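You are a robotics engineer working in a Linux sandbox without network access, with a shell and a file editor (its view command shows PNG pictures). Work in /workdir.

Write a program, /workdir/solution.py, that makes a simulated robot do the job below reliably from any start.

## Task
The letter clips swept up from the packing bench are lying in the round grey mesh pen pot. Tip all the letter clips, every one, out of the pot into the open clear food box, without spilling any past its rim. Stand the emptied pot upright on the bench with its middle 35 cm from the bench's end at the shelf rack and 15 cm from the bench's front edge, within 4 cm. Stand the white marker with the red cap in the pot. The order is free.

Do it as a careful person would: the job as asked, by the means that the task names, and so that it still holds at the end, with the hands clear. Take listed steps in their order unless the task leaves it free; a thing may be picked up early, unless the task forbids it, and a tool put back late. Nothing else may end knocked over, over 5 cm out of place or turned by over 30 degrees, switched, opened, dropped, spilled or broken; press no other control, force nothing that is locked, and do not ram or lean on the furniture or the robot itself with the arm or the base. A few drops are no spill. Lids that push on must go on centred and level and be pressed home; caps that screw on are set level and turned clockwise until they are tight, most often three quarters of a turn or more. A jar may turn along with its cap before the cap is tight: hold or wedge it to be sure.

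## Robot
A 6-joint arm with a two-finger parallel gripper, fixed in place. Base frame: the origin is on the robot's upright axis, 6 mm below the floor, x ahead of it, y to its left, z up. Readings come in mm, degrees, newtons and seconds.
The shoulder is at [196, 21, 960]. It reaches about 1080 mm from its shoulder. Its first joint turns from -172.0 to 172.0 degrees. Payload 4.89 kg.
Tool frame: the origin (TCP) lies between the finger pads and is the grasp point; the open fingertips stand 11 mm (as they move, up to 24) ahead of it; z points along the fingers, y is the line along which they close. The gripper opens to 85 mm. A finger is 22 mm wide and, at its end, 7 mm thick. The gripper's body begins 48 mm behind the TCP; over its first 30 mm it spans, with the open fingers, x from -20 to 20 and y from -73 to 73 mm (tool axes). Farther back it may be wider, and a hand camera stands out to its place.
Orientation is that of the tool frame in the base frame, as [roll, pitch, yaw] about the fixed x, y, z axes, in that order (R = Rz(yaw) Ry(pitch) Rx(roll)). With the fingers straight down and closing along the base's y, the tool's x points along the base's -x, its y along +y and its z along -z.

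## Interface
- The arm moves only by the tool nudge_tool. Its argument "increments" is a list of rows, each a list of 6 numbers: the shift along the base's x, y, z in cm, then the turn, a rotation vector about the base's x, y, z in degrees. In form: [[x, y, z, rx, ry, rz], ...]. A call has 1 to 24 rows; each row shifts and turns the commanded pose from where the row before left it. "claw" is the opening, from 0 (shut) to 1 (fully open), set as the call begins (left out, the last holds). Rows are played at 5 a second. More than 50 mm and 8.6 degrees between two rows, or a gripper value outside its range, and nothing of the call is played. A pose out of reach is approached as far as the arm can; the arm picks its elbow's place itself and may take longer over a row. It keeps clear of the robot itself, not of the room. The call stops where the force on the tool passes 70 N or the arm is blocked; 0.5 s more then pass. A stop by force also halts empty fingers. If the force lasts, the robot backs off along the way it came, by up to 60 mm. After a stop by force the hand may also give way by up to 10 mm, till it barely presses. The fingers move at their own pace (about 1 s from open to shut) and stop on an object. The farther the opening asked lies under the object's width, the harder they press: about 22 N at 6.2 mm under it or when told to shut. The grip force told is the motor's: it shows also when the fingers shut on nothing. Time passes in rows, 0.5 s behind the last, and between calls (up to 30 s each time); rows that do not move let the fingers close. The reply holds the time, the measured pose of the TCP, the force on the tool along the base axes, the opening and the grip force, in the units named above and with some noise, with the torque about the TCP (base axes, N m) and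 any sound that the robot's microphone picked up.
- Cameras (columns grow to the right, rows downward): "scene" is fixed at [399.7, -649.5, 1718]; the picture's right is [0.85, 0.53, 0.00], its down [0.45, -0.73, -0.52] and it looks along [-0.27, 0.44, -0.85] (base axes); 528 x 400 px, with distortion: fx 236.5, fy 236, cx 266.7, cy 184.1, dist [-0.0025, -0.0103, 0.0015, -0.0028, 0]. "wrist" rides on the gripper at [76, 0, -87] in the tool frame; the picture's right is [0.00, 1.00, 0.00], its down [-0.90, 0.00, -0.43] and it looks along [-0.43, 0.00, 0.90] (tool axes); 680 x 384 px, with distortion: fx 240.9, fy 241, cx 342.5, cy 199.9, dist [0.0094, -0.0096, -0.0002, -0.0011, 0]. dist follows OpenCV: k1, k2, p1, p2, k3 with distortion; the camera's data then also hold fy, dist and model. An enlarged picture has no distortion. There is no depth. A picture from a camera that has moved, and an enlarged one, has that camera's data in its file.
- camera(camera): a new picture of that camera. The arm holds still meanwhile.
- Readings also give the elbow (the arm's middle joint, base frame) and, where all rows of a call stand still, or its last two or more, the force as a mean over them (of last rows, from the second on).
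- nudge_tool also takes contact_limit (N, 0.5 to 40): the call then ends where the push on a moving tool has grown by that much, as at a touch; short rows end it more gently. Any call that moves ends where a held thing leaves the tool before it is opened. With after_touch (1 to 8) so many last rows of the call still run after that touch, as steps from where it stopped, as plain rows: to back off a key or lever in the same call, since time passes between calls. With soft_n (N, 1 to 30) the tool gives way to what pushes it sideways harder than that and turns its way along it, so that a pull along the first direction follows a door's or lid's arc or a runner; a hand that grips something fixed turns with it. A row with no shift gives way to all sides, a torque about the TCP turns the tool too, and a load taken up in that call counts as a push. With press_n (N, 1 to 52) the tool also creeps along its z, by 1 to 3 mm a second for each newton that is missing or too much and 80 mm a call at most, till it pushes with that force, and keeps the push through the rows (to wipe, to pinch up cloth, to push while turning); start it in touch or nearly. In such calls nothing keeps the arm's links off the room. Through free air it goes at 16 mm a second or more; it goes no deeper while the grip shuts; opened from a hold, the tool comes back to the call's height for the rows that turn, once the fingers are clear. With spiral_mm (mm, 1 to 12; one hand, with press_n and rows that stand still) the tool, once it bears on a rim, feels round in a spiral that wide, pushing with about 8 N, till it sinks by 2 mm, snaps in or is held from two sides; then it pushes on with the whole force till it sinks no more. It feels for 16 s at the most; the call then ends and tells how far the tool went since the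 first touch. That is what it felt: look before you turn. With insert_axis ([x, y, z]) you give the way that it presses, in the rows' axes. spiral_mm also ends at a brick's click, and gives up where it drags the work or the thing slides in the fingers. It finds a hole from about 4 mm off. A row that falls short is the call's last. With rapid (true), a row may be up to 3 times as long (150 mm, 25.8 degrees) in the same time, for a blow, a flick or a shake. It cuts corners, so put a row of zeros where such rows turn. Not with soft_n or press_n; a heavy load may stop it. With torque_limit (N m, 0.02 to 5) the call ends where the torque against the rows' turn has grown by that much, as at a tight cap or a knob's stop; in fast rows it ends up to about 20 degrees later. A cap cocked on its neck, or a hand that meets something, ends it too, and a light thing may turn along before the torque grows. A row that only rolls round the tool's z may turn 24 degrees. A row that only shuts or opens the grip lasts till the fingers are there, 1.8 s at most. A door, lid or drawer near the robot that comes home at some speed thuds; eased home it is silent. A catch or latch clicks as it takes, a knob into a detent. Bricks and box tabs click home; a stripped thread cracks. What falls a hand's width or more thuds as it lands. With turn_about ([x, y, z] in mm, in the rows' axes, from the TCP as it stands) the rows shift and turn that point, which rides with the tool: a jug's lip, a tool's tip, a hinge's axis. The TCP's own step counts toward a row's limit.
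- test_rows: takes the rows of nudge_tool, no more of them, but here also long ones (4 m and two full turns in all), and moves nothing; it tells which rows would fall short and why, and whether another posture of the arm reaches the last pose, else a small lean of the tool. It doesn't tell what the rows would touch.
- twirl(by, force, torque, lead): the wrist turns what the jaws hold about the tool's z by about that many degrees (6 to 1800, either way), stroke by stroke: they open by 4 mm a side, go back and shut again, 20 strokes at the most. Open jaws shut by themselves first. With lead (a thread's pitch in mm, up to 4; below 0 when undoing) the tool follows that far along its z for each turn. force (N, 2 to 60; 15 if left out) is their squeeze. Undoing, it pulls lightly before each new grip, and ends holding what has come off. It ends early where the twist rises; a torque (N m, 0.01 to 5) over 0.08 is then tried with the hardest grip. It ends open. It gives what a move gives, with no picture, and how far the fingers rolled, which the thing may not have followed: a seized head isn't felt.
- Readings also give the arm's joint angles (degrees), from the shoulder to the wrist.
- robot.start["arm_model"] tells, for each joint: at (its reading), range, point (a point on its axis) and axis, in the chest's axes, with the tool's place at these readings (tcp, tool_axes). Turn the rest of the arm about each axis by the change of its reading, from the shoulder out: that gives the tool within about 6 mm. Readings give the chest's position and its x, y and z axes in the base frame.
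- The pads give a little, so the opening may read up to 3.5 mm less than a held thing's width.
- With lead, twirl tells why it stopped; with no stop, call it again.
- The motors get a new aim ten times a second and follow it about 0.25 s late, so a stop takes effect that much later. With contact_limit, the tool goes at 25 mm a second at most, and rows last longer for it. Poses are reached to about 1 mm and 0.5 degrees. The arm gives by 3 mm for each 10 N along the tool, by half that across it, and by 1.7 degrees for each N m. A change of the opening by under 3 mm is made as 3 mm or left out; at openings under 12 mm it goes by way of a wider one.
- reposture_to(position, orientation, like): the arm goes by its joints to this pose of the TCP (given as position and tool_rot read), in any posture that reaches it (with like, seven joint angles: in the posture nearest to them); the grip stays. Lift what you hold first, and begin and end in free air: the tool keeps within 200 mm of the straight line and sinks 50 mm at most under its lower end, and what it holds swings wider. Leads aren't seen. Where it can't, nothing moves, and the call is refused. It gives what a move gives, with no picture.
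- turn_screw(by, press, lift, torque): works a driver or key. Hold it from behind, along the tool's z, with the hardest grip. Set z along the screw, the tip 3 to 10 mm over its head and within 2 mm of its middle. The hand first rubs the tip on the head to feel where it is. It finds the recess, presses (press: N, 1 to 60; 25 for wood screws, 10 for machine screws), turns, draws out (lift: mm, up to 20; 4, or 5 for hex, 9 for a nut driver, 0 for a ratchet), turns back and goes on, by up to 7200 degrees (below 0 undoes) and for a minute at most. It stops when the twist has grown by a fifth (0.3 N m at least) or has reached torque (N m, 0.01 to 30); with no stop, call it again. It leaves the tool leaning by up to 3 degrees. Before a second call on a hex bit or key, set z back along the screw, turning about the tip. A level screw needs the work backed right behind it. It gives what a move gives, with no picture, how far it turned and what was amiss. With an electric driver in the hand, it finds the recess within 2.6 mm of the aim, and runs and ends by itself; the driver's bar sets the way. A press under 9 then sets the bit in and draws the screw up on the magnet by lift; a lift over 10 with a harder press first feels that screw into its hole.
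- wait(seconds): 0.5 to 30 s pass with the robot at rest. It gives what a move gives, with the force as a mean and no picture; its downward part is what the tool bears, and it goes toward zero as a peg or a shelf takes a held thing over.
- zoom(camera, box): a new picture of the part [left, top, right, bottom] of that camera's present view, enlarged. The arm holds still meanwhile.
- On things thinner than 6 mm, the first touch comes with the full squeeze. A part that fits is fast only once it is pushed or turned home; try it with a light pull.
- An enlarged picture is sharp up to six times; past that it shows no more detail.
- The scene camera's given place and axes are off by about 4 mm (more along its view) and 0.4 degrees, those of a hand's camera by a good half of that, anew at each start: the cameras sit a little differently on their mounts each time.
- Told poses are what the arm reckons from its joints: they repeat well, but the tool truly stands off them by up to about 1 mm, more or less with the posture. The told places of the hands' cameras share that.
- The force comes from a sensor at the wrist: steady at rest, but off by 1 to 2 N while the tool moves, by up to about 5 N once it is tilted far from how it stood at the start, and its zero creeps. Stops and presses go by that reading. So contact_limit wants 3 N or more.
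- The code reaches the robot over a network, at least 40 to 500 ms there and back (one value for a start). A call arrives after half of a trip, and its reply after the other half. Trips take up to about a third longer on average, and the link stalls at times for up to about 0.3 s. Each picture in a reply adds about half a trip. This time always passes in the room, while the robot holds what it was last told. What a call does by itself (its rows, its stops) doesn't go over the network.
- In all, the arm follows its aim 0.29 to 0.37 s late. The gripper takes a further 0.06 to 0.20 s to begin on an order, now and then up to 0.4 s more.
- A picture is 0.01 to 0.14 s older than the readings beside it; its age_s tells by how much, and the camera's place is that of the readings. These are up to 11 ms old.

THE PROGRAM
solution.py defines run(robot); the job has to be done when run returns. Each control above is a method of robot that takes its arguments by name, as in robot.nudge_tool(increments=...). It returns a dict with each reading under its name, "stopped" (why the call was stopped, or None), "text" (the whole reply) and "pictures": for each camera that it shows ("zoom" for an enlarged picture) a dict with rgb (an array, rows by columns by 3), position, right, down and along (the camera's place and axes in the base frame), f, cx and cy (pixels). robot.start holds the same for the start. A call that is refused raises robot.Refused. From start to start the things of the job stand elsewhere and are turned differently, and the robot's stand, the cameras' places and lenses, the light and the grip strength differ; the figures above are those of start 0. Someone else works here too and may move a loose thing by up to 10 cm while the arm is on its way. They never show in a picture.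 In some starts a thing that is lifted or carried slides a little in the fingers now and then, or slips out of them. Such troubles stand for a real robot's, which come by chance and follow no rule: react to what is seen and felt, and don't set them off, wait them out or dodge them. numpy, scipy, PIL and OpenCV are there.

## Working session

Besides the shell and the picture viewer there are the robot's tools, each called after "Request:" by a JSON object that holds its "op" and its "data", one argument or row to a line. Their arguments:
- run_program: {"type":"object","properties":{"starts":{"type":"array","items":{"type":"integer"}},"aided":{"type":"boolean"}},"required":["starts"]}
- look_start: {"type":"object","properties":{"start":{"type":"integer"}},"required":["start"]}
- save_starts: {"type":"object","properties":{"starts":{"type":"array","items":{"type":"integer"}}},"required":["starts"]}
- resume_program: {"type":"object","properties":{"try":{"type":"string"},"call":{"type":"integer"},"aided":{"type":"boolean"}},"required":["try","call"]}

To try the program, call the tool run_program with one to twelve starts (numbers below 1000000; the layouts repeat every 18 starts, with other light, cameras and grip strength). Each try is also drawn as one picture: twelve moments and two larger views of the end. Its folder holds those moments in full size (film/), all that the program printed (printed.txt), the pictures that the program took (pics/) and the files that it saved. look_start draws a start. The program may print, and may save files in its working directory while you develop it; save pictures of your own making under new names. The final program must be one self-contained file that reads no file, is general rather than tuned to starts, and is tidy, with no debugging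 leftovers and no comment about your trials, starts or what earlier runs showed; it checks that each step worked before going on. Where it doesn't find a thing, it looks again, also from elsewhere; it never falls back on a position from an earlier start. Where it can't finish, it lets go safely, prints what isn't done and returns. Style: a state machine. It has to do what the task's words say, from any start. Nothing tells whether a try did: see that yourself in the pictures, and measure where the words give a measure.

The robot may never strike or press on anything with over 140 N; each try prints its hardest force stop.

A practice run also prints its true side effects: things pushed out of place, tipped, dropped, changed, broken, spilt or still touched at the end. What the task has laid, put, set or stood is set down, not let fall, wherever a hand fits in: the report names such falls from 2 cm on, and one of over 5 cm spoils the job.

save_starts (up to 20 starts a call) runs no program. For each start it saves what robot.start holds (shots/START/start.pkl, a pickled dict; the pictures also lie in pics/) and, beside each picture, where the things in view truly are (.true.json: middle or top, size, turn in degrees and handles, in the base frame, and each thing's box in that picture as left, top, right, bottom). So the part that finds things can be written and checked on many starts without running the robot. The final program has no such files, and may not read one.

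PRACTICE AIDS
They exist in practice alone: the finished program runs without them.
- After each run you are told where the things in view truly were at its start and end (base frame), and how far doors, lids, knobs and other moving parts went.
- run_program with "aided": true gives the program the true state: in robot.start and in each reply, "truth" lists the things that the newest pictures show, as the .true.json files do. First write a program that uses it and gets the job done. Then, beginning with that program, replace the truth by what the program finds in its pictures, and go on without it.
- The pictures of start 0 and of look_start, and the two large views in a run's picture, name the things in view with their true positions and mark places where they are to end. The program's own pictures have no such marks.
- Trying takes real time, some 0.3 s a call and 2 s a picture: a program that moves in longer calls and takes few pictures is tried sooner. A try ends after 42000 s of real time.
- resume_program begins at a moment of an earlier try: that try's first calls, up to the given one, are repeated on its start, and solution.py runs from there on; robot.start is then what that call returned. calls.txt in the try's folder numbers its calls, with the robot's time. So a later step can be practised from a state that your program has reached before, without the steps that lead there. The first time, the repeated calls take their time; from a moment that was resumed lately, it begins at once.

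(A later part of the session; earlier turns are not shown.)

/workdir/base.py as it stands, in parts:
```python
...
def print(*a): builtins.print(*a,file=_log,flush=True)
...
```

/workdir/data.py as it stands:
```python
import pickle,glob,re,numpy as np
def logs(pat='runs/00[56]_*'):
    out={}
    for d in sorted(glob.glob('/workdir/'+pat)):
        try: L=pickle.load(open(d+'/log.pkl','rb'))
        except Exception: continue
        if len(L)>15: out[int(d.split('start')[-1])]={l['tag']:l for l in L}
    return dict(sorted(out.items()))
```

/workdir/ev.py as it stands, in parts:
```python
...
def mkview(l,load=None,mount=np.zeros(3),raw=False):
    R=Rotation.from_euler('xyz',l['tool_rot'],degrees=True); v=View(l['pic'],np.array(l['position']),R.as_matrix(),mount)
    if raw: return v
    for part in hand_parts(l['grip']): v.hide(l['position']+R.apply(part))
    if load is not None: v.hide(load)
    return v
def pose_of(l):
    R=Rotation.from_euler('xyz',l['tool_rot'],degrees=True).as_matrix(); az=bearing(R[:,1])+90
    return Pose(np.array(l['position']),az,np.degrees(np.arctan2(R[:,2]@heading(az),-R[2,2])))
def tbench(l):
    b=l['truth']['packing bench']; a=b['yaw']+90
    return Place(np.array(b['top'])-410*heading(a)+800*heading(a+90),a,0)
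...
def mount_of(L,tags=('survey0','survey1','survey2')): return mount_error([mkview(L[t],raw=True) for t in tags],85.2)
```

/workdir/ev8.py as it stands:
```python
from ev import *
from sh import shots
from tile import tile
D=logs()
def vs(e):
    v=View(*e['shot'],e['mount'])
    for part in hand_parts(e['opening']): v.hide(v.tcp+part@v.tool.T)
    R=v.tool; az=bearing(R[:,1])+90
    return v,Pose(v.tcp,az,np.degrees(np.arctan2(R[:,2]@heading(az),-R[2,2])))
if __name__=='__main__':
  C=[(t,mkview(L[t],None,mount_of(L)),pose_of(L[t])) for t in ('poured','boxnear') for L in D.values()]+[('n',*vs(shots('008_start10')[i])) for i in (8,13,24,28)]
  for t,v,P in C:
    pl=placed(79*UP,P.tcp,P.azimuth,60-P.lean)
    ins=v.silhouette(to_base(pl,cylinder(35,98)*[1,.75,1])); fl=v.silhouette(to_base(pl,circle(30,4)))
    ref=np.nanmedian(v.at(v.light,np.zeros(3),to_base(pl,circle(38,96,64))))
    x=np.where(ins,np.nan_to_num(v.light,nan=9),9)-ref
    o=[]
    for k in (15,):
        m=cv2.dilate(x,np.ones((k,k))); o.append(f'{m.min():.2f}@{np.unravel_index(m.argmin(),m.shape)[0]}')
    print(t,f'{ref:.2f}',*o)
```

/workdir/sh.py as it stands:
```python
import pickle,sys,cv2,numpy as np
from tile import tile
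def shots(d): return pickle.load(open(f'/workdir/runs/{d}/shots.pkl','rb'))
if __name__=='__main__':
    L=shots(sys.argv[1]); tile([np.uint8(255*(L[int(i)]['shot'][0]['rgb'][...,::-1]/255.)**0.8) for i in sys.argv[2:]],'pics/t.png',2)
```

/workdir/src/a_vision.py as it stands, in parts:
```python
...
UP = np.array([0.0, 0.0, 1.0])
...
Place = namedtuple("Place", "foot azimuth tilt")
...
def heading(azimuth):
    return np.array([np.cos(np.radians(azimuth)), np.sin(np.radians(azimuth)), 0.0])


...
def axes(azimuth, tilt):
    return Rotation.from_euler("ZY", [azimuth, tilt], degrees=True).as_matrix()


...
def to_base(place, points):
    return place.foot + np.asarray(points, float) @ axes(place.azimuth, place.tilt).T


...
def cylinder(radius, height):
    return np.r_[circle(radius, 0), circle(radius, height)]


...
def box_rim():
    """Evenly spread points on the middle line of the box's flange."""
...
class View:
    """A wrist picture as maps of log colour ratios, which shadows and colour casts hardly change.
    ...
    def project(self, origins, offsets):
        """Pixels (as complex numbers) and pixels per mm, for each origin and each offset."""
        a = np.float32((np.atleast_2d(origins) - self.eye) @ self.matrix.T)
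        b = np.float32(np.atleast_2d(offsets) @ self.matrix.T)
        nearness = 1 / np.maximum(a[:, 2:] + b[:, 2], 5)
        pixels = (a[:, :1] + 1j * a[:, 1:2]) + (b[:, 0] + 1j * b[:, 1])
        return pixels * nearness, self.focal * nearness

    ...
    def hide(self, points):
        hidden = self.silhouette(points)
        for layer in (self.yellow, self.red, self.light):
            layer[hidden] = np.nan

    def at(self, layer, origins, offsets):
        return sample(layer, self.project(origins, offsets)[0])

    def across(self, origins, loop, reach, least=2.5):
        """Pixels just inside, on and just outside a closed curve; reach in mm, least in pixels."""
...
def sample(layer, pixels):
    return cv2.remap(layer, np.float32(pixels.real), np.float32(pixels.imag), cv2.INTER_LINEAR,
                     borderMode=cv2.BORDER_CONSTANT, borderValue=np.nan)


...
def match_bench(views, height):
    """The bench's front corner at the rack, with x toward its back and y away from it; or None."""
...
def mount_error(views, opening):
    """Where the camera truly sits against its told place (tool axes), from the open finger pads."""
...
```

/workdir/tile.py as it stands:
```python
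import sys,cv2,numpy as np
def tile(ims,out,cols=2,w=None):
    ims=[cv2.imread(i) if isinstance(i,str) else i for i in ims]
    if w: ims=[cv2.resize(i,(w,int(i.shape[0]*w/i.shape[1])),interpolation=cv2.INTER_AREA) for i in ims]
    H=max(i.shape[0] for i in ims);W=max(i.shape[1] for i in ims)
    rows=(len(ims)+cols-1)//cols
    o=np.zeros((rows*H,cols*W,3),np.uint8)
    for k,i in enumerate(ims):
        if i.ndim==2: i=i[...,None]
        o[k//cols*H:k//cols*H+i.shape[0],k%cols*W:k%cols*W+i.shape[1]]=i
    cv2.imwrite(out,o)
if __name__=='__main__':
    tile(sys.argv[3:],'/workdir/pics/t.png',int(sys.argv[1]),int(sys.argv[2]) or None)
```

Request:
{"op": "run_program", "data": {
  "starts": [10]
}}

```text
start 10: the program ran to its end; ended at 143 s after 62 calls; force stops 0; side effects: none; picture: runs/011_start10/film.png
truly, at the start (base frame, mm): pen pot middle [539.0, -391.0, 950.0], turned -145.0 degrees; food box middle [584.0, -209.0, 931.0], turned -39.0 degrees; letter clip middle [541.0, -392.0, 936.0], turned -145.0 degrees; packing bench top [917.0, -338.0, 901.0], turned -92.0 degrees; marker pen middle [896.0, -57.0, 910.0], turned -2.0 degrees; clip tail middle [538.0, -389.0, 942.0], turned to -0.0 degrees (shut 0.0, open 22.0)
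truly, at the end (base frame, mm): pen pot middle [673.0, 118.0, 950.0], turned -91.0 degrees; food box middle [584.0, -208.0, 931.0], turned -39.0 degrees; letter clip middle [607.0, -245.0, 929.0], turned 2.0 degrees; letter clip middle [585.0, -194.0, 919.0], turned 54.0 degrees; letter clip middle [548.0, -182.0, 911.0], turned 42.0 degrees; packing bench top [917.0, -338.0, 901.0], turned -92.0 degrees; marker pen middle [673.0, 119.0, 965.0], turned 73.0 degrees; marker cap middle [673.0, 120.0, 1017.0], turned 73.0 degrees; cleaning cloth middle [916.0, 262.0, 913.0], its own corners [[840.0, 332.0, 904.0], [836.0, 318.0, 910.0], [829.0, 320.0, 915.0], [849.0, 332.0, 922.0]], 28% lying open; top drawer middle [768.0, 107.0, 771.0], slid to 0.0 (shut 0.0, open 475.0); clip tail middle [590.0, -198.0, 922.0], turned to -0.0 degrees (shut 0.0, open 22.0); clip tail middle [551.0, -185.0, 916.0], turned to -0.0 degrees (shut 0.0, open 22.0); clip tail middle [605.0, -245.0, 922.0], turned to -0.0 degrees (shut 0.0, open 22.0)
truly, parts that move: clip tail turns from 0 (shut) to 22 (open) degrees: -0 at the start, -0 to -0 on the way, -0 at the end; top drawer slides from 0 (shut) to 475 (open) mm: 0 at the start, 0 to 0 on the way, 0 at the end; second drawer slides from 0 (shut) to 475 (open) mm: 0 at the start, 0 to 0 on the way, 0 at the end; kitchen scale tare button slides from 0 (shut) to 2 (open) mm: -0 at the start, -0 to -0 on the way, -0 at the end; clip tail turns from 0 (shut) to 22 (open) degrees: -0 at the start, -0 to -0 on the way, -0 at the end; clip tail turns from 0 (shut) to 22 (open) degrees: -0 at the start, -0 to -0 on the way, -0 at the end; clip tail turns from 0 (shut) to 22 (open) degrees: -0 at the start, -0 to -0 on the way, -0 at the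 end; clip tail turns from 0 (shut) to 22 (open) degrees: -0 at the start, -0 to -0 on the way, -0 at the end
The job is done.
goal [672.6 119.6 900.6]
```

Request:
{"op": "run_program", "data": {
  "starts": [13,14,15,16,17,18,19,20,22,23,24,25]
}}

```text
start 13: the program ran to its end; ended at 143 s after 62 calls; force stops 0; side effects: none; picture: runs/012_start13/film.png
truly, at the start (base frame, mm): pen pot middle [679.0, -460.0, 960.0], turned 36.0 degrees; food box middle [653.0, -66.0, 942.0], turned 166.0 degrees; letter clip middle [678.0, -459.0, 921.0], turned 36.0 degrees; letter clip middle [678.0, -459.0, 934.0], turned 36.0 degrees; letter clip middle [678.0, -459.0, 947.0], turned 36.0 degrees; packing bench top [921.0, -285.0, 911.0], turned -87.0 degrees; marker pen middle [875.0, -6.0, 920.0], turned 3.0 degrees; clip tail middle [681.0, -462.0, 952.0], turned to -0.0 degrees (shut 0.0, open 22.0)
truly, at the end (base frame, mm): pen pot middle [636.0, 146.0, 960.0], turned 87.0 degrees; food box middle [653.0, -66.0, 942.0], turned 166.0 degrees; letter clip middle [646.0, -74.0, 933.0], turned -141.0 degrees; letter clip middle [649.0, -54.0, 922.0], turned -80.0 degrees; letter clip middle [609.0, -54.0, 922.0], turned 4.0 degrees; packing bench top [921.0, -285.0, 911.0], turned -87.0 degrees; marker pen middle [634.0, 147.0, 975.0], turned 73.0 degrees; marker cap middle [634.0, 148.0, 1027.0], turned 73.0 degrees; clip tail middle [644.0, -73.0, 939.0], turned to -0.0 degrees (shut 0.0, open 22.0); cleaning cloth middle [865.0, 313.0, 924.0], its own corners [[783.0, 375.0, 914.0], [780.0, 361.0, 920.0], [773.0, 362.0, 926.0], [792.0, 376.0, 932.0]], 28% lying open; top drawer middle [732.0, 145.0, 781.0], slid to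 0.0 (shut 0.0, open 475.0)
truly, parts that move: clip tail turns from 0 (shut) to 22 (open) degrees: -0 at the start, -0 to -0 on the way, -0 at the end; top drawer slides from 0 (shut) to 475 (open) mm: 0 at the start, 0 to 0 on the way, 0 at the end; kitchen scale tare button slides from 0 (shut) to 2 (open) mm: -0 at the start, -0 to -0 on the way, -0 at the end; clip tail turns from 0 (shut) to 22 (open) degrees: -0 at the start, -0 to -0 on the way, -0 at the end; clip tail turns from 0 (shut) to 22 (open) degrees: -0 at the start, -0 to -0 on the way, -0 at the end; clip tail turns from 0 (shut) to 22 (open) degrees: -0 at the start, -0 to -0 on the way, -0 at the end
The job is done.
goal [636.7 147.3 912.3]

start 14: the program ran to its end; ended at 148 s after 63 calls; force stops 0; side effects: none; picture: runs/012_start14/film.png
truly, at the start (base frame, mm): pen pot middle [680.0, -187.0, 958.0], turned 149.0 degrees; food box middle [598.0, -20.0, 940.0], turned -178.0 degrees; letter clip middle [679.0, -188.0, 919.0], turned 149.0 degrees; letter clip middle [679.0, -188.0, 932.0], turned 149.0 degrees; letter clip middle [679.0, -188.0, 945.0], turned 149.0 degrees; packing bench top [945.0, -275.0, 910.0], turned -89.0 degrees; marker pen middle [911.0, 5.0, 918.0], turned 1.0 degrees
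truly, at the end (base frame, mm): pen pot middle [678.0, 169.0, 958.0], turned -177.0 degrees; food box middle [597.0, -20.0, 940.0], turned -178.0 degrees; letter clip middle [632.0, -13.0, 929.0], turned -52.0 degrees; letter clip middle [597.0, -22.0, 919.0], turned -82.0 degrees; letter clip middle [551.0, -36.0, 931.0], turned 68.0 degrees; packing bench top [945.0, -275.0, 910.0], turned -89.0 degrees; marker pen middle [678.0, 169.0, 973.0], turned 71.0 degrees; marker cap middle [678.0, 171.0, 1025.0], turned 71.0 degrees; clip tail middle [633.0, -10.0, 923.0], turned to -0.0 degrees (shut 0.0, open 22.0); clip tail middle [593.0, -22.0, 925.0], turned to -0.0 degrees (shut 0.0, open 22.0); clip tail middle [546.0, -38.0, 928.0], turned to -0.0 degrees (shut 0.0, open 22.0); cleaning cloth middle [916.0, 324.0, 922.0], its own corners [[836.0, 390.0, 912.0], [833.0, 376.0, 918.0], [825.0, 377.0, 924.0], [845.0, 391.0, 930.0]], 28% lying open; top drawer middle [775.0, 162.0, 779.0], slid to 0.0 (shut 0.0, open 475.0)
truly, parts that move: clip tail turns from 0 (shut) to 22 (open) degrees: -0 at the start, -0 to -0 on the way, -0 at the end; top drawer slides from 0 (shut) to 475 (open) mm: 0 at the start, 0 to 0 on the way, 0 at the end; second drawer slides from 0 (shut) to 475 (open) mm: 0 at the start, 0 to 0 on the way, 0 at the end; kitchen scale tare button slides from 0 (shut) to 2 (open) mm: -0 at the start, -0 to -0 on the way, -0 at the end; clip tail turns from 0 (shut) to 22 (open) degrees: -0 at the start, -0 to -0 on the way, -0 at the end; clip tail turns from 0 (shut) to 22 (open) degrees: -0 at the start, -0 to -0 on the way, -0 at the end; clip tail turns from 0 (shut) to 22 (open) degrees: -0 at the start, -0 to -0 on the way, -0 at the end
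The job is done.
goal [678.5 169.9 909.2]

start 15: the program ran to its end; ended at 167 s after 63 calls; force stops 0; side effects: none; picture: runs/012_start15/film.png
truly, at the start (base frame, mm): pen pot middle [656.0, -497.0, 953.0], turned 83.0 degrees; food box middle [566.0, -111.0, 934.0], turned -152.0 degrees; letter clip middle [654.0, -497.0, 914.0], turned 83.0 degrees; letter clip middle [654.0, -497.0, 927.0], turned 83.0 degrees; letter clip middle [654.0, -497.0, 939.0], turned 83.0 degrees; packing bench top [872.0, -366.0, 904.0], turned -90.0 degrees; marker pen middle [844.0, -85.0, 913.0], turned 0.0 degrees
truly, at the end (base frame, mm): pen pot middle [614.0, 85.0, 953.0], turned 56.0 degrees; food box middle [566.0, -110.0, 934.0], turned -152.0 degrees; letter clip middle [571.0, -112.0, 927.0], turned -46.0 degrees; letter clip middle [549.0, -130.0, 925.0], turned -74.0 degrees; letter clip middle [522.0, -123.0, 926.0], turned -96.0 degrees; packing bench top [872.0, -366.0, 904.0], turned -90.0 degrees; marker pen middle [613.0, 86.0, 968.0], turned 68.0 degrees; marker cap middle [613.0, 87.0, 1020.0], turned 68.0 degrees; clip tail middle [571.0, -112.0, 920.0], turned to -0.0 degrees (shut 0.0, open 22.0); clip tail middle [548.0, -130.0, 932.0], turned to -0.0 degrees (shut 0.0, open 22.0); clip tail middle [522.0, -123.0, 932.0], turned to -0.0 degrees (shut 0.0, open 22.0); cleaning cloth middle [856.0, 234.0, 916.0], its own corners [[778.0, 302.0, 907.0], [774.0, 288.0, 913.0], [767.0, 289.0, 919.0], [786.0, 302.0, 925.0]], 28% lying open; top drawer middle [711.0, 75.0, 774.0], slid to 0.0 (shut 0.0, open 475.0)
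truly, parts that move: clip tail turns from 0 (shut) to 22 (open) degrees: -0 at the start, -0 to -0 on the way, -0 at the end; top drawer slides from 0 (shut) to 475 (open) mm: 0 at the start, 0 to 0 on the way, 0 at the end; second drawer slides from 0 (shut) to 475 (open) mm: 0 at the start, 0 to 0 on the way, 0 at the end; kitchen scale tare button slides from 0 (shut) to 2 (open) mm: -0 at the start, -0 to -0 on the way, -0 at the end; clip tail turns from 0 (shut) to 22 (open) degrees: -0 at the start, -0 to -0 on the way, -0 at the end; clip tail turns from 0 (shut) to 22 (open) degrees: -0 at the start, -0 to -0 on the way, -0 at the end; clip tail turns from 0 (shut) to 22 (open) degrees: -0 at the start, -0 to -0 on the way, -0 at the end
The job is done.
goal [614.8  83.6 903.4]

start 16: the program ran to its end; ended at 164 s after 64 calls; force stops 0; side effects: none; picture: runs/012_start16/film.png
truly, at the start (base frame, mm): pen pot middle [612.0, -334.0, 955.0], turned 4.0 degrees; food box middle [692.0, -26.0, 936.0], turned 63.0 degrees; letter clip middle [612.0, -332.0, 916.0], turned 4.0 degrees; letter clip middle [612.0, -332.0, 929.0], turned 4.0 degrees; letter clip middle [612.0, -332.0, 941.0], turned 4.0 degrees; packing bench top [841.0, -340.0, 906.0], turned -95.0 degrees; marker pen middle [834.0, -58.0, 915.0], turned -5.0 degrees
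truly, at the end (base frame, mm): pen pot middle [622.0, 131.0, 955.0], turned -37.0 degrees; food box middle [692.0, -25.0, 936.0], turned 64.0 degrees; letter clip middle [678.0, -23.0, 930.0], turned 63.0 degrees; letter clip middle [704.0, -26.0, 917.0], turned -118.0 degrees; letter clip middle [681.0, -64.0, 917.0], turned 60.0 degrees; packing bench top [841.0, -340.0, 906.0], turned -95.0 degrees; marker pen middle [618.0, 133.0, 970.0], turned 70.0 degrees; marker cap middle [618.0, 134.0, 1022.0], turned 70.0 degrees; clip tail middle [678.0, -23.0, 923.0], turned to -0.0 degrees (shut 0.0, open 22.0); clip tail middle [707.0, -28.0, 912.0], turned to -0.0 degrees (shut 0.0, open 22.0); clip tail middle [677.0, -62.0, 912.0], turned to -0.0 degrees (shut 0.0, open 22.0); cleaning cloth middle [869.0, 260.0, 918.0], its own corners [[797.0, 333.0, 909.0], [792.0, 319.0, 915.0], [785.0, 321.0, 921.0], [805.0, 333.0, 927.0]], 28% lying open; top drawer middle [714.0, 112.0, 776.0], slid to 0.0 (shut 0.0, open 475.0)
truly, parts that move: clip tail turns from 0 (shut) to 22 (open) degrees: -0 at the start, -0 to -0 on the way, -0 at the end; top drawer slides from 0 (shut) to 475 (open) mm: 0 at the start, 0 to 0 on the way, 0 at the end; second drawer slides from 0 (shut) to 475 (open) mm: 0 at the start, 0 to 0 on the way, 0 at the end; kitchen scale tare button slides from 0 (shut) to 2 (open) mm: -0 at the start, -0 to -0 on the way, -0 at the end; clip tail turns from 0 (shut) to 22 (open) degrees: -0 at the start, -0 to -0 on the way, -0 at the end; clip tail turns from 0 (shut) to 22 (open) degrees: -0 at the start, -0 to -0 on the way, -0 at the end; spray bottle trigger turns from 0 (shut) to 20 (open) degrees: -0 at the start, -0 to -0 on the way, -0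 at the end; clip tail turns from 0 (shut) to 22 (open) degrees: -0 at the start, -0 to -0 on the way, -0 at the end
The job is done.
goal [621.1 132.  906.3]

start 17: the program ran to its end; ended at 61 s after 19 calls; force stops 0; side effects: none; picture: runs/012_start17/film.png
truly, at the start (base frame, mm): pen pot middle [565.0, -412.0, 949.0], turned 0.0 degrees; food box middle [526.0, -163.0, 930.0], turned 179.0 degrees; letter clip middle [565.0, -410.0, 910.0], turned 0.0 degrees; letter clip middle [565.0, -410.0, 923.0], turned 0.0 degrees; letter clip middle [565.0, -410.0, 936.0], turned 0.0 degrees; packing bench top [846.0, -447.0, 900.0], turned -96.0 degrees; marker pen middle [847.0, -165.0, 909.0], turned -6.0 degrees
truly, at the end (base frame, mm): pen pot middle [565.0, -412.0, 949.0], turned 0.0 degrees; food box middle [526.0, -163.0, 930.0], turned 179.0 degrees; letter clip middle [565.0, -410.0, 936.0], turned 0.0 degrees; packing bench top [846.0, -447.0, 900.0], turned -96.0 degrees; marker pen middle [847.0, -165.0, 909.0], turned -6.0 degrees; clip tail middle [565.0, -414.0, 941.0], turned to -0.0 degrees (shut 0.0, open 22.0)
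truly, parts that move: clip tail turns from 0 (shut) to 22 (open) degrees: -0 at the start, -0 to -0 on the way, -0 at the end; kitchen scale tare button slides from 0 (shut) to 2 (open) mm: -0 at the start, -0 to -0 on the way, -0 at the end; top drawer slides from 0 (shut) to 475 (open) mm: 0 at the start, 0 to 0 on the way, 0 at the end
Giving up: the box is nowhere to be seen on the bench
Not done: tipping the clips into the box; standing the pot at its place; standing the marker in the pot
goal [636.8  24.1 908. ]

start 18: the program ran to its end; ended at 164 s after 63 calls; force stops 0; side effects: none; picture: runs/012_start18/film.png
truly, at the start (base frame, mm): pen pot middle [529.0, -483.0, 951.0], turned 94.0 degrees; food box middle [630.0, -1.0, 932.0], turned -27.0 degrees; letter clip middle [527.0, -483.0, 912.0], turned 94.0 degrees; letter clip middle [527.0, -483.0, 925.0], turned 94.0 degrees; letter clip middle [527.0, -483.0, 938.0], turned 94.0 degrees; packing bench top [845.0, -325.0, 902.0], turned -93.0 degrees; marker pen middle [828.0, -43.0, 911.0], turned -3.0 degrees
truly, at the end (base frame, mm): pen pot middle [604.0, 139.0, 951.0], turned 150.0 degrees; food box middle [628.0, 0.0, 932.0], turned -27.0 degrees; letter clip middle [660.0, -15.0, 913.0], turned -90.0 degrees; letter clip middle [614.0, -11.0, 920.0], turned -124.0 degrees; letter clip middle [588.0, 20.0, 912.0], turned -118.0 degrees; packing bench top [845.0, -325.0, 902.0], turned -93.0 degrees; marker pen middle [602.0, 141.0, 966.0], turned 72.0 degrees; marker cap middle [603.0, 142.0, 1018.0], turned 72.0 degrees; clip tail middle [585.0, 22.0, 917.0], turned to -0.0 degrees (shut 0.0, open 22.0); clip tail middle [612.0, -10.0, 926.0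], turned to -0.0 degrees (shut 0.0, open 22.0); clip tail middle [664.0, -15.0, 908.0], turned to -0.0 degrees (shut 0.0, open 22.0); cleaning cloth middle [852.0, 275.0, 915.0], its own corners [[777.0, 346.0, 905.0], [773.0, 332.0, 911.0], [765.0, 334.0, 917.0], [786.0, 346.0, 923.0]], 28% lying open; top drawer middle [702.0, 122.0, 772.0], slid to 0.0 (shut 0.0, open 475.0)
truly, parts that move: clip tail turns from 0 (shut) to 22 (open) degrees: -0 at the start, -0 to -0 on the way, -0 at the end; top drawer slides from 0 (shut) to 475 (open) mm: 0 at the start, 0 to 0 on the way, 0 at the end; second drawer slides from 0 (shut) to 475 (open) mm: 0 at the start, 0 to 0 on the way, 0 at the end; kitchen scale tare button slides from 0 (shut) to 2 (open) mm: -0 at the start, -0 to -0 on the way, -0 at the end; clip tail turns from 0 (shut) to 22 (open) degrees: -0 at the start, -0 to -0 on the way, -0 at the end; clip tail turns from 0 (shut) to 22 (open) degrees: -0 at the start, -0 to -0 on the way, -0 at the end; clip tail turns from 0 (shut) to 22 (open) degrees: -0 at the start, -0 to -0 on the way, -0 at the end; clip tail turns from 0 (shut) to 22 (open) degrees: -0 at the start, -0 to -0 on the way, -0 at the end
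The job is done.
goal [604.7 139.8 902.7]

start 19: the program ran to its end; ended at 164 s after 62 calls; force stops 0; side effects: none; picture: runs/012_start19/film.png
truly, at the start (base frame, mm): pen pot middle [694.0, -364.0, 960.0], turned 90.0 degrees; food box middle [699.0, -177.0, 941.0], turned -64.0 degrees; letter clip middle [692.0, -364.0, 921.0], turned 90.0 degrees; letter clip middle [692.0, -364.0, 934.0], turned 90.0 degrees; letter clip middle [693.0, -364.0, 946.0], turned 90.0 degrees; packing bench top [906.0, -334.0, 911.0], turned -91.0 degrees; marker pen middle [884.0, -52.0, 920.0], turned -1.0 degrees
truly, at the end (base frame, mm): pen pot middle [658.0, 122.0, 960.0], turned 127.0 degrees; food box middle [700.0, -176.0, 941.0], turned -64.0 degrees; letter clip middle [684.0, -183.0, 928.0], turned -154.0 degrees; letter clip middle [707.0, -151.0, 928.0], turned -154.0 degrees; letter clip middle [676.0, -146.0, 921.0], turned -154.0 degrees; packing bench top [906.0, -334.0, 911.0], turned -91.0 degrees; marker pen middle [658.0, 122.0, 975.0], turned 68.0 degrees; marker cap middle [659.0, 123.0, 1027.0], turned 68.0 degrees; clip tail middle [674.0, -142.0, 926.0], turned to -0.0 degrees (shut 0.0, open 22.0); clip tail middle [708.0, -146.0, 933.0], turned to -0.0 degrees (shut 0.0, open 22.0); cleaning cloth middle [902.0, 266.0, 923.0], its own corners [[825.0, 336.0, 914.0], [821.0, 322.0, 920.0], [814.0, 323.0, 926.0], [834.0, 336.0, 932.0]], 28% lying open; clip tail middle [683.0, -181.0, 935.0], turned to -0.0 degrees (shut 0.0, open 22.0); top drawer middle [754.0, 110.0, 781.0], slid to 0.0 (shut 0.0, open 475.0)
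truly, parts that move: clip tail turns from 0 (shut) to 22 (open) degrees: -0 at the start, -0 to -0 on the way, -0 at the end; top drawer slides from 0 (shut) to 475 (open) mm: 0 at the start, 0 to 0 on the way, 0 at the end; second drawer slides from 0 (shut) to 475 (open) mm: 0 at the start, 0 to 0 on the way, 0 at the end; kitchen scale tare button slides from 0 (shut) to 2 (open) mm: -0 at the start, -0 to -0 on the way, -0 at the end; clip tail turns from 0 (shut) to 22 (open) degrees: -0 at the start, -0 to -0 on the way, -0 at the end; clip tail turns from 0 (shut) to 22 (open) degrees: -0 at the start, -0 to -0 on the way, -0 at the end; clip tail turns from 0 (shut) to 22 (open) degrees: -0 at the start, -0 to -0 on the way, -0 at the end
The job is done.
goal [659.5 123.8 910.6]

start 20: the program ran to its end; ended at 152 s after 62 calls; force stops 0; side effects: none; picture: runs/012_start20/film.png
truly, at the start (base frame, mm): pen pot middle [666.0, -471.0, 967.0], turned 95.0 degrees; food box middle [654.0, -95.0, 948.0], turned -14.0 degrees; letter clip middle [664.0, -472.0, 927.0], turned 95.0 degrees; letter clip middle [664.0, -472.0, 940.0], turned 95.0 degrees; letter clip middle [664.0, -472.0, 953.0], turned 95.0 degrees; packing bench top [874.0, -355.0, 918.0], turned -91.0 degrees; marker pen middle [849.0, -74.0, 927.0], turned -1.0 degrees
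truly, at the end (base frame, mm): pen pot middle [624.0, 96.0, 967.0], turned 141.0 degrees; food box middle [653.0, -95.0, 948.0], turned -14.0 degrees; letter clip middle [665.0, -102.0, 938.0], turned -101.0 degrees; letter clip middle [639.0, -95.0, 937.0], turned -101.0 degrees; letter clip middle [611.0, -82.0, 927.0], turned -100.0 degrees; packing bench top [874.0, -355.0, 918.0], turned -91.0 degrees; marker pen middle [624.0, 97.0, 981.0], turned 69.0 degrees; marker cap middle [625.0, 98.0, 1033.0], turned 69.0 degrees; clip tail middle [638.0, -95.0, 944.0], turned to -0.0 degrees (shut 0.0, open 22.0); clip tail middle [607.0, -81.0, 933.0], turned to -0.0 degrees (shut 0.0, open 22.0); clip tail middle [667.0, -102.0, 932.0], turned to -0.0 degrees (shut 0.0, open 22.0); cleaning cloth middle [865.0, 245.0, 930.0], its own corners [[788.0, 314.0, 921.0], [784.0, 299.0, 926.0], [777.0, 301.0, 932.0], [797.0, 314.0, 938.0]], 28% lying open; top drawer middle [719.0, 88.0, 788.0], slid to 0.0 (shut 0.0, open 475.0)
truly, parts that move: clip tail turns from 0 (shut) to 22 (open) degrees: -0 at the start, -0 to -0 on the way, -0 at the end; top drawer slides from 0 (shut) to 475 (open) mm: 0 at the start, 0 to 0 on the way, 0 at the end; second drawer slides from 0 (shut) to 475 (open) mm: 0 at the start, 0 to 0 on the way, 0 at the end; kitchen scale tare button slides from 0 (shut) to 2 (open) mm: -0 at the start, -0 to -0 on the way, -0 at the end; clip tail turns from 0 (shut) to 22 (open) degrees: -0 at the start, -0 to -0 on the way, -0 at the end; clip tail turns from 0 (shut) to 22 (open) degrees: -0 at the start, -0 to -0 on the way, -0 at the end; clip tail turns from 0 (shut) to 22 (open) degrees: -0 at the start, -0 to -0 on the way, -0 at the end
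The job is done.
goal [623.8  97.1 917.6]

start 22: the program ran to its end; ended at 149 s after 63 calls; force stops 0; side effects: none; picture: runs/012_start22/film.png
truly, at the start (base frame, mm): pen pot middle [586.0, -431.0, 951.0], turned -43.0 degrees; food box middle [669.0, -205.0, 933.0], turned -5.0 degrees; letter clip middle [587.0, -430.0, 912.0], turned -43.0 degrees; letter clip middle [587.0, -430.0, 925.0], turned -43.0 degrees; letter clip middle [587.0, -430.0, 938.0], turned -43.0 degrees; packing bench top [869.0, -413.0, 902.0], turned -95.0 degrees; marker pen middle [862.0, -131.0, 911.0], turned -5.0 degrees
truly, at the end (base frame, mm): pen pot middle [646.0, 54.0, 951.0], turned -4.0 degrees; food box middle [669.0, -206.0, 933.0], turned -5.0 degrees; letter clip middle [669.0, -192.0, 919.0], turned 80.0 degrees; letter clip middle [661.0, -221.0, 913.0], turned 80.0 degrees; letter clip middle [623.0, -205.0, 928.0], turned -152.0 degrees; packing bench top [869.0, -413.0, 902.0], turned -95.0 degrees; marker pen middle [643.0, 56.0, 966.0], turned 62.0 degrees; marker cap middle [644.0, 57.0, 1018.0], turned 62.0 degrees; clip tail middle [673.0, -190.0, 923.0], turned to -0.0 degrees (shut 0.0, open 22.0); clip tail middle [621.0, -201.0, 924.0], turned to -0.0 degrees (shut 0.0, open 22.0); cleaning cloth middle [897.0, 186.0, 915.0], its own corners [[824.0, 260.0, 905.0], [820.0, 246.0, 911.0], [812.0, 248.0, 917.0], [833.0, 260.0, 923.0]], 28% lying open; top drawer middle [742.0, 39.0, 772.0], slid to 0.0 (shut 0.0, open 475.0)
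truly, parts that move: clip tail turns from 0 (shut) to 22 (open) degrees: -0 at the start, -0 to -0 on the way, -0 at the end; top drawer slides from 0 (shut) to 475 (open) mm: 0 at the start, 0 to 0 on the way, 0 at the end; second drawer slides from 0 (shut) to 475 (open) mm: 0 at the start, 0 to 0 on the way, 0 at the end; kitchen scale tare button slides from 0 (shut) to 2 (open) mm: -0 at the start, -0 to -0 on the way, -0 at the end; clip tail turns from 0 (shut) to 22 (open) degrees: -0 at the start, -0 to -0 on the way, -0 at the end; clip tail turns from 0 (shut) to 22 (open) degrees: -0 at the start, -0 to -0 on the way, -0 at the end; clip tail turns from 0 (shut) to 22 (open) degrees: -0 at the start, -0 to -0 on the way, -0 at the end; clip tail turns from 0 (shut) to 22 (open) degrees: -0 at the start, -0 to -0 on the way, -0 at the end
The job is done.
goal [646.3  54.5 903.5]

start 23: the program ran to its end; ended at 185 s after 77 calls; force stops 0; side effects: none; picture: runs/012_start23/film.png
truly, at the start (base frame, mm): pen pot middle [550.0, -119.0, 958.0], turned 108.0 degrees; food box middle [731.0, -28.0, 940.0], turned 3.0 degrees; letter clip middle [548.0, -120.0, 919.0], turned 108.0 degrees; letter clip middle [548.0, -120.0, 932.0], turned 108.0 degrees; letter clip middle [548.0, -120.0, 945.0], turned 108.0 degrees; packing bench top [898.0, -314.0, 909.0], turned -91.0 degrees; marker pen middle [874.0, -33.0, 918.0], turned -1.0 degrees; clip tail middle [552.0, -118.0, 950.0], turned to -0.0 degrees (shut 0.0, open 22.0)
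truly, at the end (base frame, mm): pen pot middle [646.0, 138.0, 958.0], turned 129.0 degrees; food box middle [729.0, -26.0, 940.0], turned 2.0 degrees; letter clip middle [714.0, -36.0, 935.0], turned -109.0 degrees; letter clip middle [704.0, -12.0, 935.0], turned -100.0 degrees; letter clip middle [689.0, -13.0, 935.0], turned -103.0 degrees; packing bench top [898.0, -314.0, 909.0], turned -91.0 degrees; marker pen middle [643.0, 140.0, 973.0], turned 73.0 degrees; marker cap middle [643.0, 141.0, 1025.0], turned 73.0 degrees; clip tail middle [695.0, -14.0, 939.0], turned to -0.0 degrees (shut 0.0, open 22.0); clip tail middle [709.0, -13.0, 939.0], turned to -0.0 degrees (shut 0.0, open 22.0); clip tail middle [719.0, -38.0, 939.0], turned to -0.0 degrees (shut 0.0, open 22.0); cleaning cloth middle [890.0, 286.0, 922.0], its own corners [[812.0, 355.0, 912.0], [809.0, 341.0, 918.0], [801.0, 342.0, 924.0], [821.0, 355.0, 930.0]], 28% lying open; top drawer middle [743.0, 129.0, 779.0], slid to 0.0 (shut 0.0, open 475.0)
truly, parts that move: clip tail turns from 0 (shut) to 22 (open) degrees: -0 at the start, -0 to -0 on the way, -0 at the end; top drawer slides from 0 (shut) to 475 (open) mm: 0 at the start, 0 to 0 on the way, 0 at the end; second drawer slides from 0 (shut) to 475 (open) mm: 0 at the start, 0 to 0 on the way, 0 at the end; kitchen scale tare button slides from 0 (shut) to 2 (open) mm: -0 at the start, -0 to -0 on the way, -0 at the end; clip tail turns from 0 (shut) to 22 (open) degrees: -0 at the start, -0 to -0 on the way, -0 at the end; clip tail turns from 0 (shut) to 22 (open) degrees: -0 at the start, -0 to -0 on the way, -0 at the end; clip tail turns from 0 (shut) to 22 (open) degrees: -0 at the start, -0 to -0 on the way, -0 at the end
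Setback in take_marker: the marker slipped out of the fingers
The job is done.
goal [647.2 138.9 909.5]

start 24: the program ran to its end; ended at 171 s after 65 calls; force stops 0; side effects: none; picture: runs/012_start24/film.png
truly, at the start (base frame, mm): pen pot middle [554.0, -349.0, 966.0], turned 143.0 degrees; food box middle [696.0, -159.0, 947.0], turned 99.0 degrees; letter clip middle [553.0, -351.0, 927.0], turned 143.0 degrees; letter clip middle [553.0, -351.0, 940.0], turned 143.0 degrees; letter clip middle [553.0, -351.0, 952.0], turned 143.0 degrees; packing bench top [923.0, -386.0, 917.0], turned -93.0 degrees; marker pen middle [907.0, -104.0, 926.0], turned -3.0 degrees; clip tail middle [555.0, -348.0, 958.0], turned to -0.0 degrees (shut 0.0, open 22.0)
truly, at the end (base frame, mm): pen pot middle [686.0, 77.0, 966.0], turned 109.0 degrees; food box middle [698.0, -159.0, 947.0], turned 99.0 degrees; letter clip middle [692.0, -141.0, 937.0], turned 2.0 degrees; letter clip middle [702.0, -171.0, 937.0], turned 2.0 degrees; letter clip middle [696.0, -194.0, 928.0], turned -89.0 degrees; packing bench top [923.0, -386.0, 917.0], turned -93.0 degrees; marker pen middle [682.0, 80.0, 981.0], turned 68.0 degrees; marker cap middle [682.0, 82.0, 1033.0], turned 68.0 degrees; clip tail middle [702.0, -172.0, 944.0], turned to -0.0 degrees (shut 0.0, open 22.0); clip tail middle [700.0, -193.0, 923.0], turned to -0.0 degrees (shut 0.0, open 22.0); cleaning cloth middle [934.0, 214.0, 929.0], its own corners [[859.0, 286.0, 920.0], [855.0, 272.0, 926.0], [847.0, 274.0, 932.0], [868.0, 286.0, 938.0]], 28% lying open; top drawer middle [783.0, 62.0, 787.0], slid to 0.0 (shut 0.0, open 475.0)
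truly, parts that move: clip tail turns from 0 (shut) to 22 (open) degrees: -0 at the start, -0 to -0 on the way, -0 at the end; top drawer slides from 0 (shut) to 475 (open) mm: 0 at the start, 0 to 0 on the way, 0 at the end; second drawer slides from 0 (shut) to 475 (open) mm: 0 at the start, 0 to 0 on the way, 0 at the end; kitchen scale tare button slides from 0 (shut) to 2 (open) mm: -0 at the start, -0 to -0 on the way, -0 at the end; clip tail turns from 0 (shut) to 22 (open) degrees: -0 at the start, -0 to -0 on the way, -0 at the end; clip tail turns from 0 (shut) to 22 (open) degrees: -0 at the start, -0 to -0 on the way, -0 at the end; clip tail turns from 0 (shut) to 22 (open) degrees: -0 at the start, -0 to -0 on the way, -0 at the end; clip tail turns from 0 (shut) to 22 (open) degrees: -0 at the start, -0 to -0 on the way, -0 at the end
The job is done.
goal [687.4  76.2 917.6]

start 25: the program ran to its end; ended at 162 s after 63 calls; force stops 0; side effects: none; picture: runs/012_start25/film.png
truly, at the start (base frame, mm): pen pot middle [614.0, -382.0, 952.0], turned 93.0 degrees; food box middle [707.0, -5.0, 933.0], turned 64.0 degrees; letter clip middle [612.0, -382.0, 925.0], turned 93.0 degrees; packing bench top [868.0, -299.0, 903.0], turned -89.0 degrees; marker pen middle [833.0, -19.0, 912.0], turned 1.0 degrees
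truly, at the end (base frame, mm): pen pot middle [603.0, 146.0, 952.0], turned 68.0 degrees; food box middle [707.0, -5.0, 933.0], turned 64.0 degrees; letter clip middle [732.0, 21.0, 912.0], turned -33.0 degrees; letter clip middle [698.0, -16.0, 921.0], turned -33.0 degrees; letter clip middle [687.0, -46.0, 912.0], turned -33.0 degrees; packing bench top [868.0, -299.0, 903.0], turned -89.0 degrees; marker pen middle [601.0, 146.0, 966.0], turned 69.0 degrees; marker cap middle [601.0, 148.0, 1018.0], turned 69.0 degrees; clip tail middle [697.0, -17.0, 928.0], turned to -0.0 degrees (shut 0.0, open 22.0); clip tail middle [730.0, 17.0, 918.0], turned to -0.0 degrees (shut 0.0, open 22.0); clip tail middle [685.0, -50.0, 918.0], turned to -0.0 degrees (shut 0.0, open 22.0); cleaning cloth middle [837.0, 300.0, 915.0], its own corners [[757.0, 366.0, 906.0], [754.0, 352.0, 911.0], [746.0, 353.0, 917.0], [766.0, 367.0, 923.0]], 28% lying open; top drawer middle [697.0, 138.0, 773.0], slid to 0.0 (shut 0.0, open 475.0)
truly, parts that move: clip tail turns from 0 (shut) to 22 (open) degrees: -0 at the start, -0 to -0 on the way, -0 at the end; top drawer slides from 0 (shut) to 475 (open) mm: 0 at the start, 0 to 0 on the way, 0 at the end; second drawer slides from 0 (shut) to 475 (open) mm: 0 at the start, 0 to 0 on the way, 0 at the end; kitchen scale tare button slides from 0 (shut) to 2 (open) mm: -0 at the start, -0 to -0 on the way, -0 at the end; clip tail turns from 0 (shut) to 22 (open) degrees: -0 at the start, -0 to -0 on the way, -0 at the end; clip tail turns from 0 (shut) to 22 (open) degrees: -0 at the start, -0 to -0 on the way, -0 at the end; clip tail turns from 0 (shut) to 22 (open) degrees: -0 at the start, -0 to -0 on the way, -0 at the end; clip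 tail turns from 0 (shut) to 22 (open) degrees: -0 at the start, -0 to -0 on the way, -0 at the end
The job is done.
goal [601.6 145.5 902.8]
```

```bash
cd /workdir && grep 'match box' runs/012_start17/log.txt | tr -s ' ' | tr '\n' ';'; echo; for d in runs/012*; do echo -n "${d#*start}: "; for k in 'pot' box marker; do sed -n '1,/== feel/p' $d/log.txt | grep "match $k" | awk '{print $3}' | sort -r | head -1 | tr '\n' ' '; done; echo -n '| '; done; cat > v5.py <<'E'
from ev8 import *
L=shots('012_start17'); ims=[]
for i in (0,1,2):
    v,P=vs(L[i]); c=v.project(np.array([526,-163,945.]),np.zeros(3))[0][0,0]; x,y=int(c.real),int(c.imag)
    a=v.yellow[y-55:y+55,x-60:x+60]; m=np.nanpercentile(a,80); a=np.nan_to_num((a-m)/0.3+0.85)
    ims.append(cv2.resize(np.uint8(np.clip(a*255,0,255)),None,fx=3.5,fy=3.5,interpolation=cv2.INTER_CUBIC))
    ims.append(cv2.resize(L[i]['shot'][0]['rgb'][y-55:y+55,x-60:x+60,::-1],None,fx=3.5,fy=3.5,interpolation=cv2.INTER_CUBIC))
tile(ims[::2]+ims[1::2],'pics/t.png',3)
E
python3 v5.py
```

```text
 match box 0.19 [651.5 329.8 908. ] az-0; match box 0.23 [ 764.5 -837.4 908. ] az108; match box 0.22 [ 850.2 -619.6 908. ] az165; match box 0.21 [ 855.2 -658.2 908. ] az84; match box 0.33 [883.2 106.6 908. ] az155; match box 0.34 [ 523.4 -166.1 908. ] az-1; match box 0.31 [860.1 175.3 908. ] az140; match box 0.30 [ 558.5 -129.1 908. ] az89; match box 0.22 [918.3 -67. 908. ] az105;
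13: 0.61 0.71 0.58 | 14: 0.60 0.41 0.52 | 15: 0.57 0.61 0.52 | 16: 0.62 0.62 0.58 | 17: 0.54 0.34 0.54 | 18: 0.52 0.49 0.60 | 19: 0.61 0.62 0.54 | 20: 0.53 0.60 0.54 | 22: 0.55 0.42 0.56 | 23: 0.53 0.51 0.54 | 24: 0.48 0.53 0.51 | 25: 0.61 0.53 0.63 | 
```

View /workdir/pics/t.png

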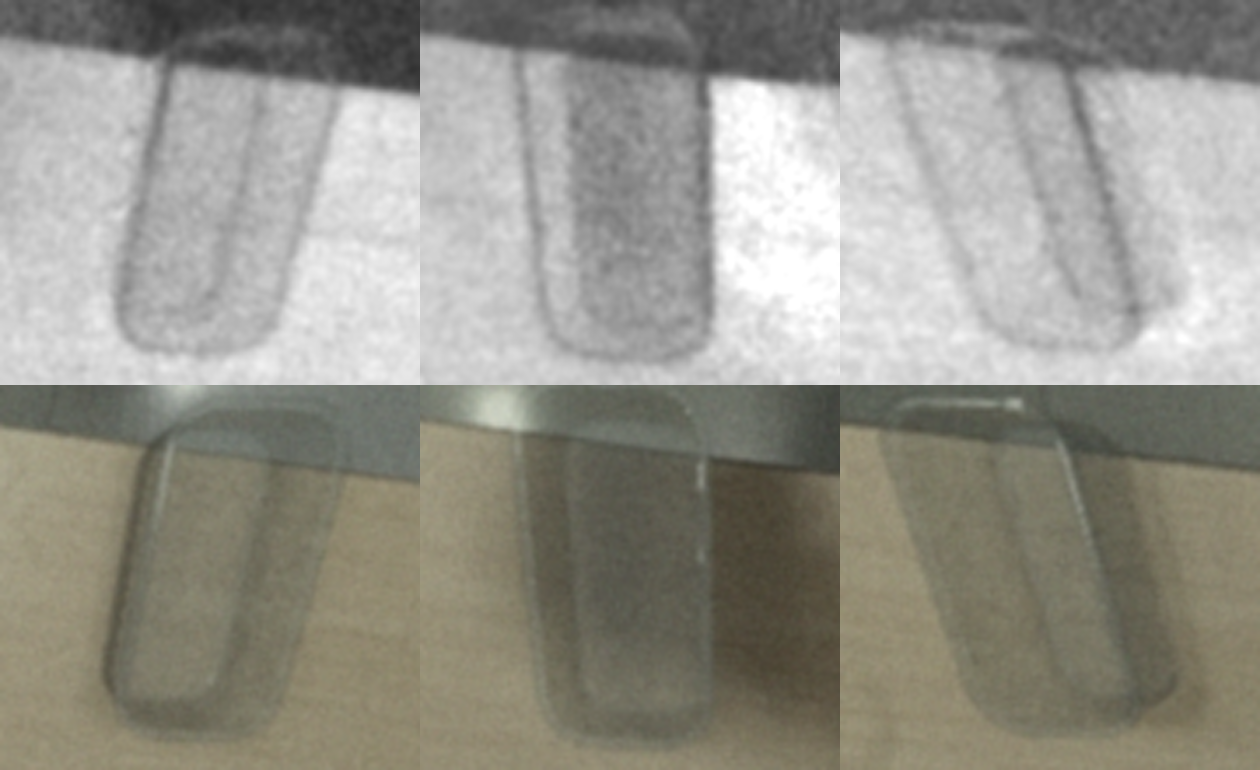

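```bash
cd /workdir && ls runs/012_start17 && cat > boxdata.py <<'E'
from ev8 import *
import glob,re
TR={ # run: pot, box, boxyaw, bench, yaw
'012_start13':((679,-460),(653,-66),166,(921,-285,911),-87),'012_start14':((680,-187),(598,-20),-178,(945,-275,910),-89),
'012_start15':((656,-497),(566,-111),-152,(872,-366,904),-90),'012_start16':((612,-334),(692,-26),63,(841,-340,906),-95),
'012_start17':((565,-412),(526,-163),179,(846,-447,900),-96),'012_start18':((529,-483),(630,-1),-27,(845,-325,902),-93),
'012_start19':((694,-364),(699,-177),-64,(906,-334,911),-91),'012_start20':((666,-471),(654,-95),-14,(874,-355,918),-91),
'012_start22':((586,-431),(669,-205),-5,(869,-413,902),-95),'012_start23':((550,-119),(731,-28),3,(898,-314,909),-91),
'012_start24':((554,-349),(696,-159),99,(923,-386,917),-93),'012_start25':((614,-382),(707,-5),64,(868,-299,903),-89)}
def cases():
    out=[]
    for s,L in logs().items():
        mo=mount_of(L); T=L['survey2']['truth']; b=tbench(L['survey2']); z=b.foot[2]
        def ld(t): P=pose_of(L[t]); return mkview(L[t],P.tcp+(cylinder(44,101)-79*UP)@axes(P.azimuth,60-P.lean).T,mo)
        out.append(dict(s=s,views=[mkview(L[f'survey{k}'],None,mo) for k in range(3)],close=[ld('boxfar'),ld('boxnear')],bench=b,box=np.r_[T['food box']['centre'][:2],z],pot=np.r_[T['pen pot']['centre'][:2],z],yaw=T['food box']['yaw']))
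    for d,(pot,box,by,top,yaw) in TR.items():
        L=shots(d); mo=mount_error([View(*e['shot'],np.zeros(3)) for e in L[:4]],85.2); a=yaw+90
        b=Place(np.array(top)-410*heading(a)+800*heading(a+90),a,0); V=[]
        for e in L[:9]:
            v,P=vs(dict(e,mount=mo))
            if e['opening']<83: v.hide(P.tcp+(cylinder(44,101)-79*UP)@axes(P.azimuth,60-P.lean).T)
            V.append(v)
        out.append(dict(s=int(d[9:]),views=V[:3],close=V[6:8],bench=b,box=np.r_[box,top[2]]*1.,pot=np.r_[pot,top[2]]*1.,yaw=by))
    for c in out: c['bench']=match_bench(c['views'],c['bench'].foot[2])
    return out
if __name__=='__main__':
    import pickle; pickle.dump(cases(),open('cases.pkl','wb'))
E
python3 boxdata.py; cat > ev10.py <<'E'
from ev import *
import pickle
C=pickle.load(open('cases.pkl','rb'))
for c in C:
    v=c['views'][1]; turn=axes(c['yaw'],0); rim=box_rim()@turn.T; f=c['box'][None]
    W=to_base(c['bench'],list(product(range(20,250,20),range(-1200,-30,20),[0])))
    o=f"{c['s']}"
    for lay in (v.yellow,v.red,v.light):
        w=v.at(lay,np.zeros(3),W); wood=np.nanmedian(w)
        i,on,out=(np.nanmedian(sample(lay,p))-wood for p in v.across(f,rim,5)); t=np.nanmedian(v.at(lay,f,rim*[.6,.6,1]))-wood
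        o+=f" | {wood:.2f} out {out:5.2f} on {on:5.2f} in {i:5.2f} mid {t:5.2f}"
    print(o)
E
python3 ev10.py
```

```text
calls.txt
film
film.png
log.txt
pics
printed.txt
shots.pkl
solution.py
0 | 0.15 out  0.00 on -0.06 in -0.05 mid -0.08 | 0.00 out -0.00 on -0.02 in -0.02 mid -0.02 | 4.96 out -0.29 on -0.22 in -0.31 mid -0.33
1 | 0.14 out -0.02 on -0.08 in -0.08 mid -0.07 | 0.04 out -0.00 on -0.03 in -0.03 mid -0.03 | 4.98 out -0.02 on -0.03 in -0.07 mid -0.10
2 | 0.11 out  0.00 on -0.04 in -0.06 mid -0.07 | 0.08 out  0.00 on -0.02 in -0.03 mid -0.03 | 4.98 out -0.22 on -0.17 in -0.20 mid -0.15
3 | 0.25 out  0.00 on -0.06 in -0.07 mid -0.08 | 0.05 out -0.00 on -0.02 in -0.03 mid -0.03 | 5.05 out -0.15 on -0.13 in -0.22 mid -0.28
4 | 0.21 out -0.03 on -0.07 in -0.07 mid -0.06 | 0.10 out -0.01 on -0.03 in -0.03 mid -0.03 | 5.09 out -0.02 on -0.10 in -0.06 mid -0.10
5 | 0.19 out -0.00 on -0.05 in -0.04 mid -0.07 | 0.11 out  0.00 on -0.01 in -0.01 mid -0.02 | 5.07 out -0.13 on -0.16 in -0.28 mid -0.25
6 | 0.20 out -0.02 on -0.07 in -0.07 mid -0.07 | -0.03 out -0.00 on -0.02 in -0.02 mid -0.02 | 5.02 out  0.00 on -0.04 in -0.04 mid -0.07
7 | 0.18 out -0.01 on -0.06 in -0.06 mid -0.07 | -0.00 out -0.01 on -0.02 in -0.02 mid -0.02 | 4.99 out -0.22 on -0.18 in -0.21 mid -0.26
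8 | 0.16 out -0.02 on -0.07 in -0.07 mid -0.07 | 0.05 out -0.01 on -0.03 in -0.03 mid -0.03 | 5.33 out -0.00 on -0.05 in -0.12 mid -0.12
9 | 0.21 out -0.00 on -0.10 in -0.08 mid -0.10 | 0.14 out  0.00 on -0.04 in -0.03 mid -0.04 | 4.81 out -0.24 on -0.10 in -0.17 mid -0.18
10 | 0.14 out -0.04 on -0.08 in -0.08 mid -0.08 | 0.04 out -0.01 on -0.03 in -0.03 mid -0.03 | 4.99 out  0.05 on  0.07 in -0.01 mid  0.00
11 | 0.11 out -0.01 on -0.05 in -0.06 mid -0.06 | 0.04 out -0.00 on -0.02 in -0.02 mid -0.02 | 5.07 out -0.22 on -0.17 in -0.19 mid -0.16
12 | 0.13 out -0.02 on -0.08 in -0.06 mid -0.08 | 0.02 out -0.01 on -0.04 in -0.03 mid -0.03 | 5.12 out -0.02 on  0.00 in -0.07 mid -0.22
13 | 0.19 out  0.01 on -0.08 in -0.09 mid -0.10 | 0.11 out  0.01 on -0.03 in -0.03 mid -0.03 | 4.97 out -0.31 on -0.21 in -0.29 mid -0.28
14 | 0.13 out -0.00 on -0.07 in -0.06 mid -0.07 | 0.06 out  0.00 on -0.03 in -0.02 mid -0.02 | 5.08 out -0.27 on -0.21 in -0.33 mid -0.32
15 | 0.10 out -0.01 on -0.06 in -0.04 mid -0.06 | 0.11 out -0.00 on -0.04 in -0.03 mid -0.04 | 5.15 out -0.23 on -0.16 in -0.30 mid -0.26
16 | 0.24 out  0.00 on -0.07 in -0.06 mid -0.07 | 0.14 out -0.00 on -0.04 in -0.04 mid -0.04 | 4.88 out -0.19 on -0.09 in -0.17 mid -0.25
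17 | 0.22 out -0.03 on -0.08 in -0.07 mid -0.07 | 0.05 out -0.02 on -0.04 in -0.04 mid -0.03 | 4.83 out -0.03 on -0.08 in -0.17 mid -0.26
18 | 0.10 out  0.00 on -0.06 in -0.06 mid -0.08 | -0.03 out -0.00 on -0.03 in -0.04 mid -0.04 | 4.92 out -0.27 on -0.12 in -0.22 mid -0.30
19 | 0.22 out -0.01 on -0.07 in -0.07 mid -0.06 | 0.14 out -0.00 on -0.02 in -0.03 mid -0.03 | 5.05 out -0.03 on -0.08 in -0.11 mid -0.12
20 | 0.10 out  0.01 on -0.04 in -0.03 mid -0.05 | -0.05 out  0.00 on -0.01 in -0.01 mid -0.01 | 5.23 out -0.21 on -0.14 in -0.20 mid -0.15
22 | 0.16 out -0.03 on -0.07 in -0.05 mid -0.06 | 0.06 out -0.01 on -0.02 in -0.02 mid -0.02 | 5.20 out  0.04 on  0.02 in  0.01 mid -0.02
23 | 0.17 out -0.01 on -0.05 in -0.05 mid -0.06 | 0.14 out -0.01 on -0.03 in -0.03 mid -0.03 | 4.98 out -0.13 on -0.13 in -0.22 mid -0.22
24 | 0.18 out -0.02 on -0.06 in -0.07 mid -0.06 | 0.05 out -0.01 on -0.03 in -0.04 mid -0.03 | 5.00 out -0.03 on -0.10 in -0.10 mid -0.11
25 | 0.27 out -0.00 on -0.08 in -0.07 mid -0.08 | 0.09 out -0.00 on -0.03 in -0.03 mid -0.02 | 5.11 out -0.22 on -0.22 in -0.25 mid -0.27
```

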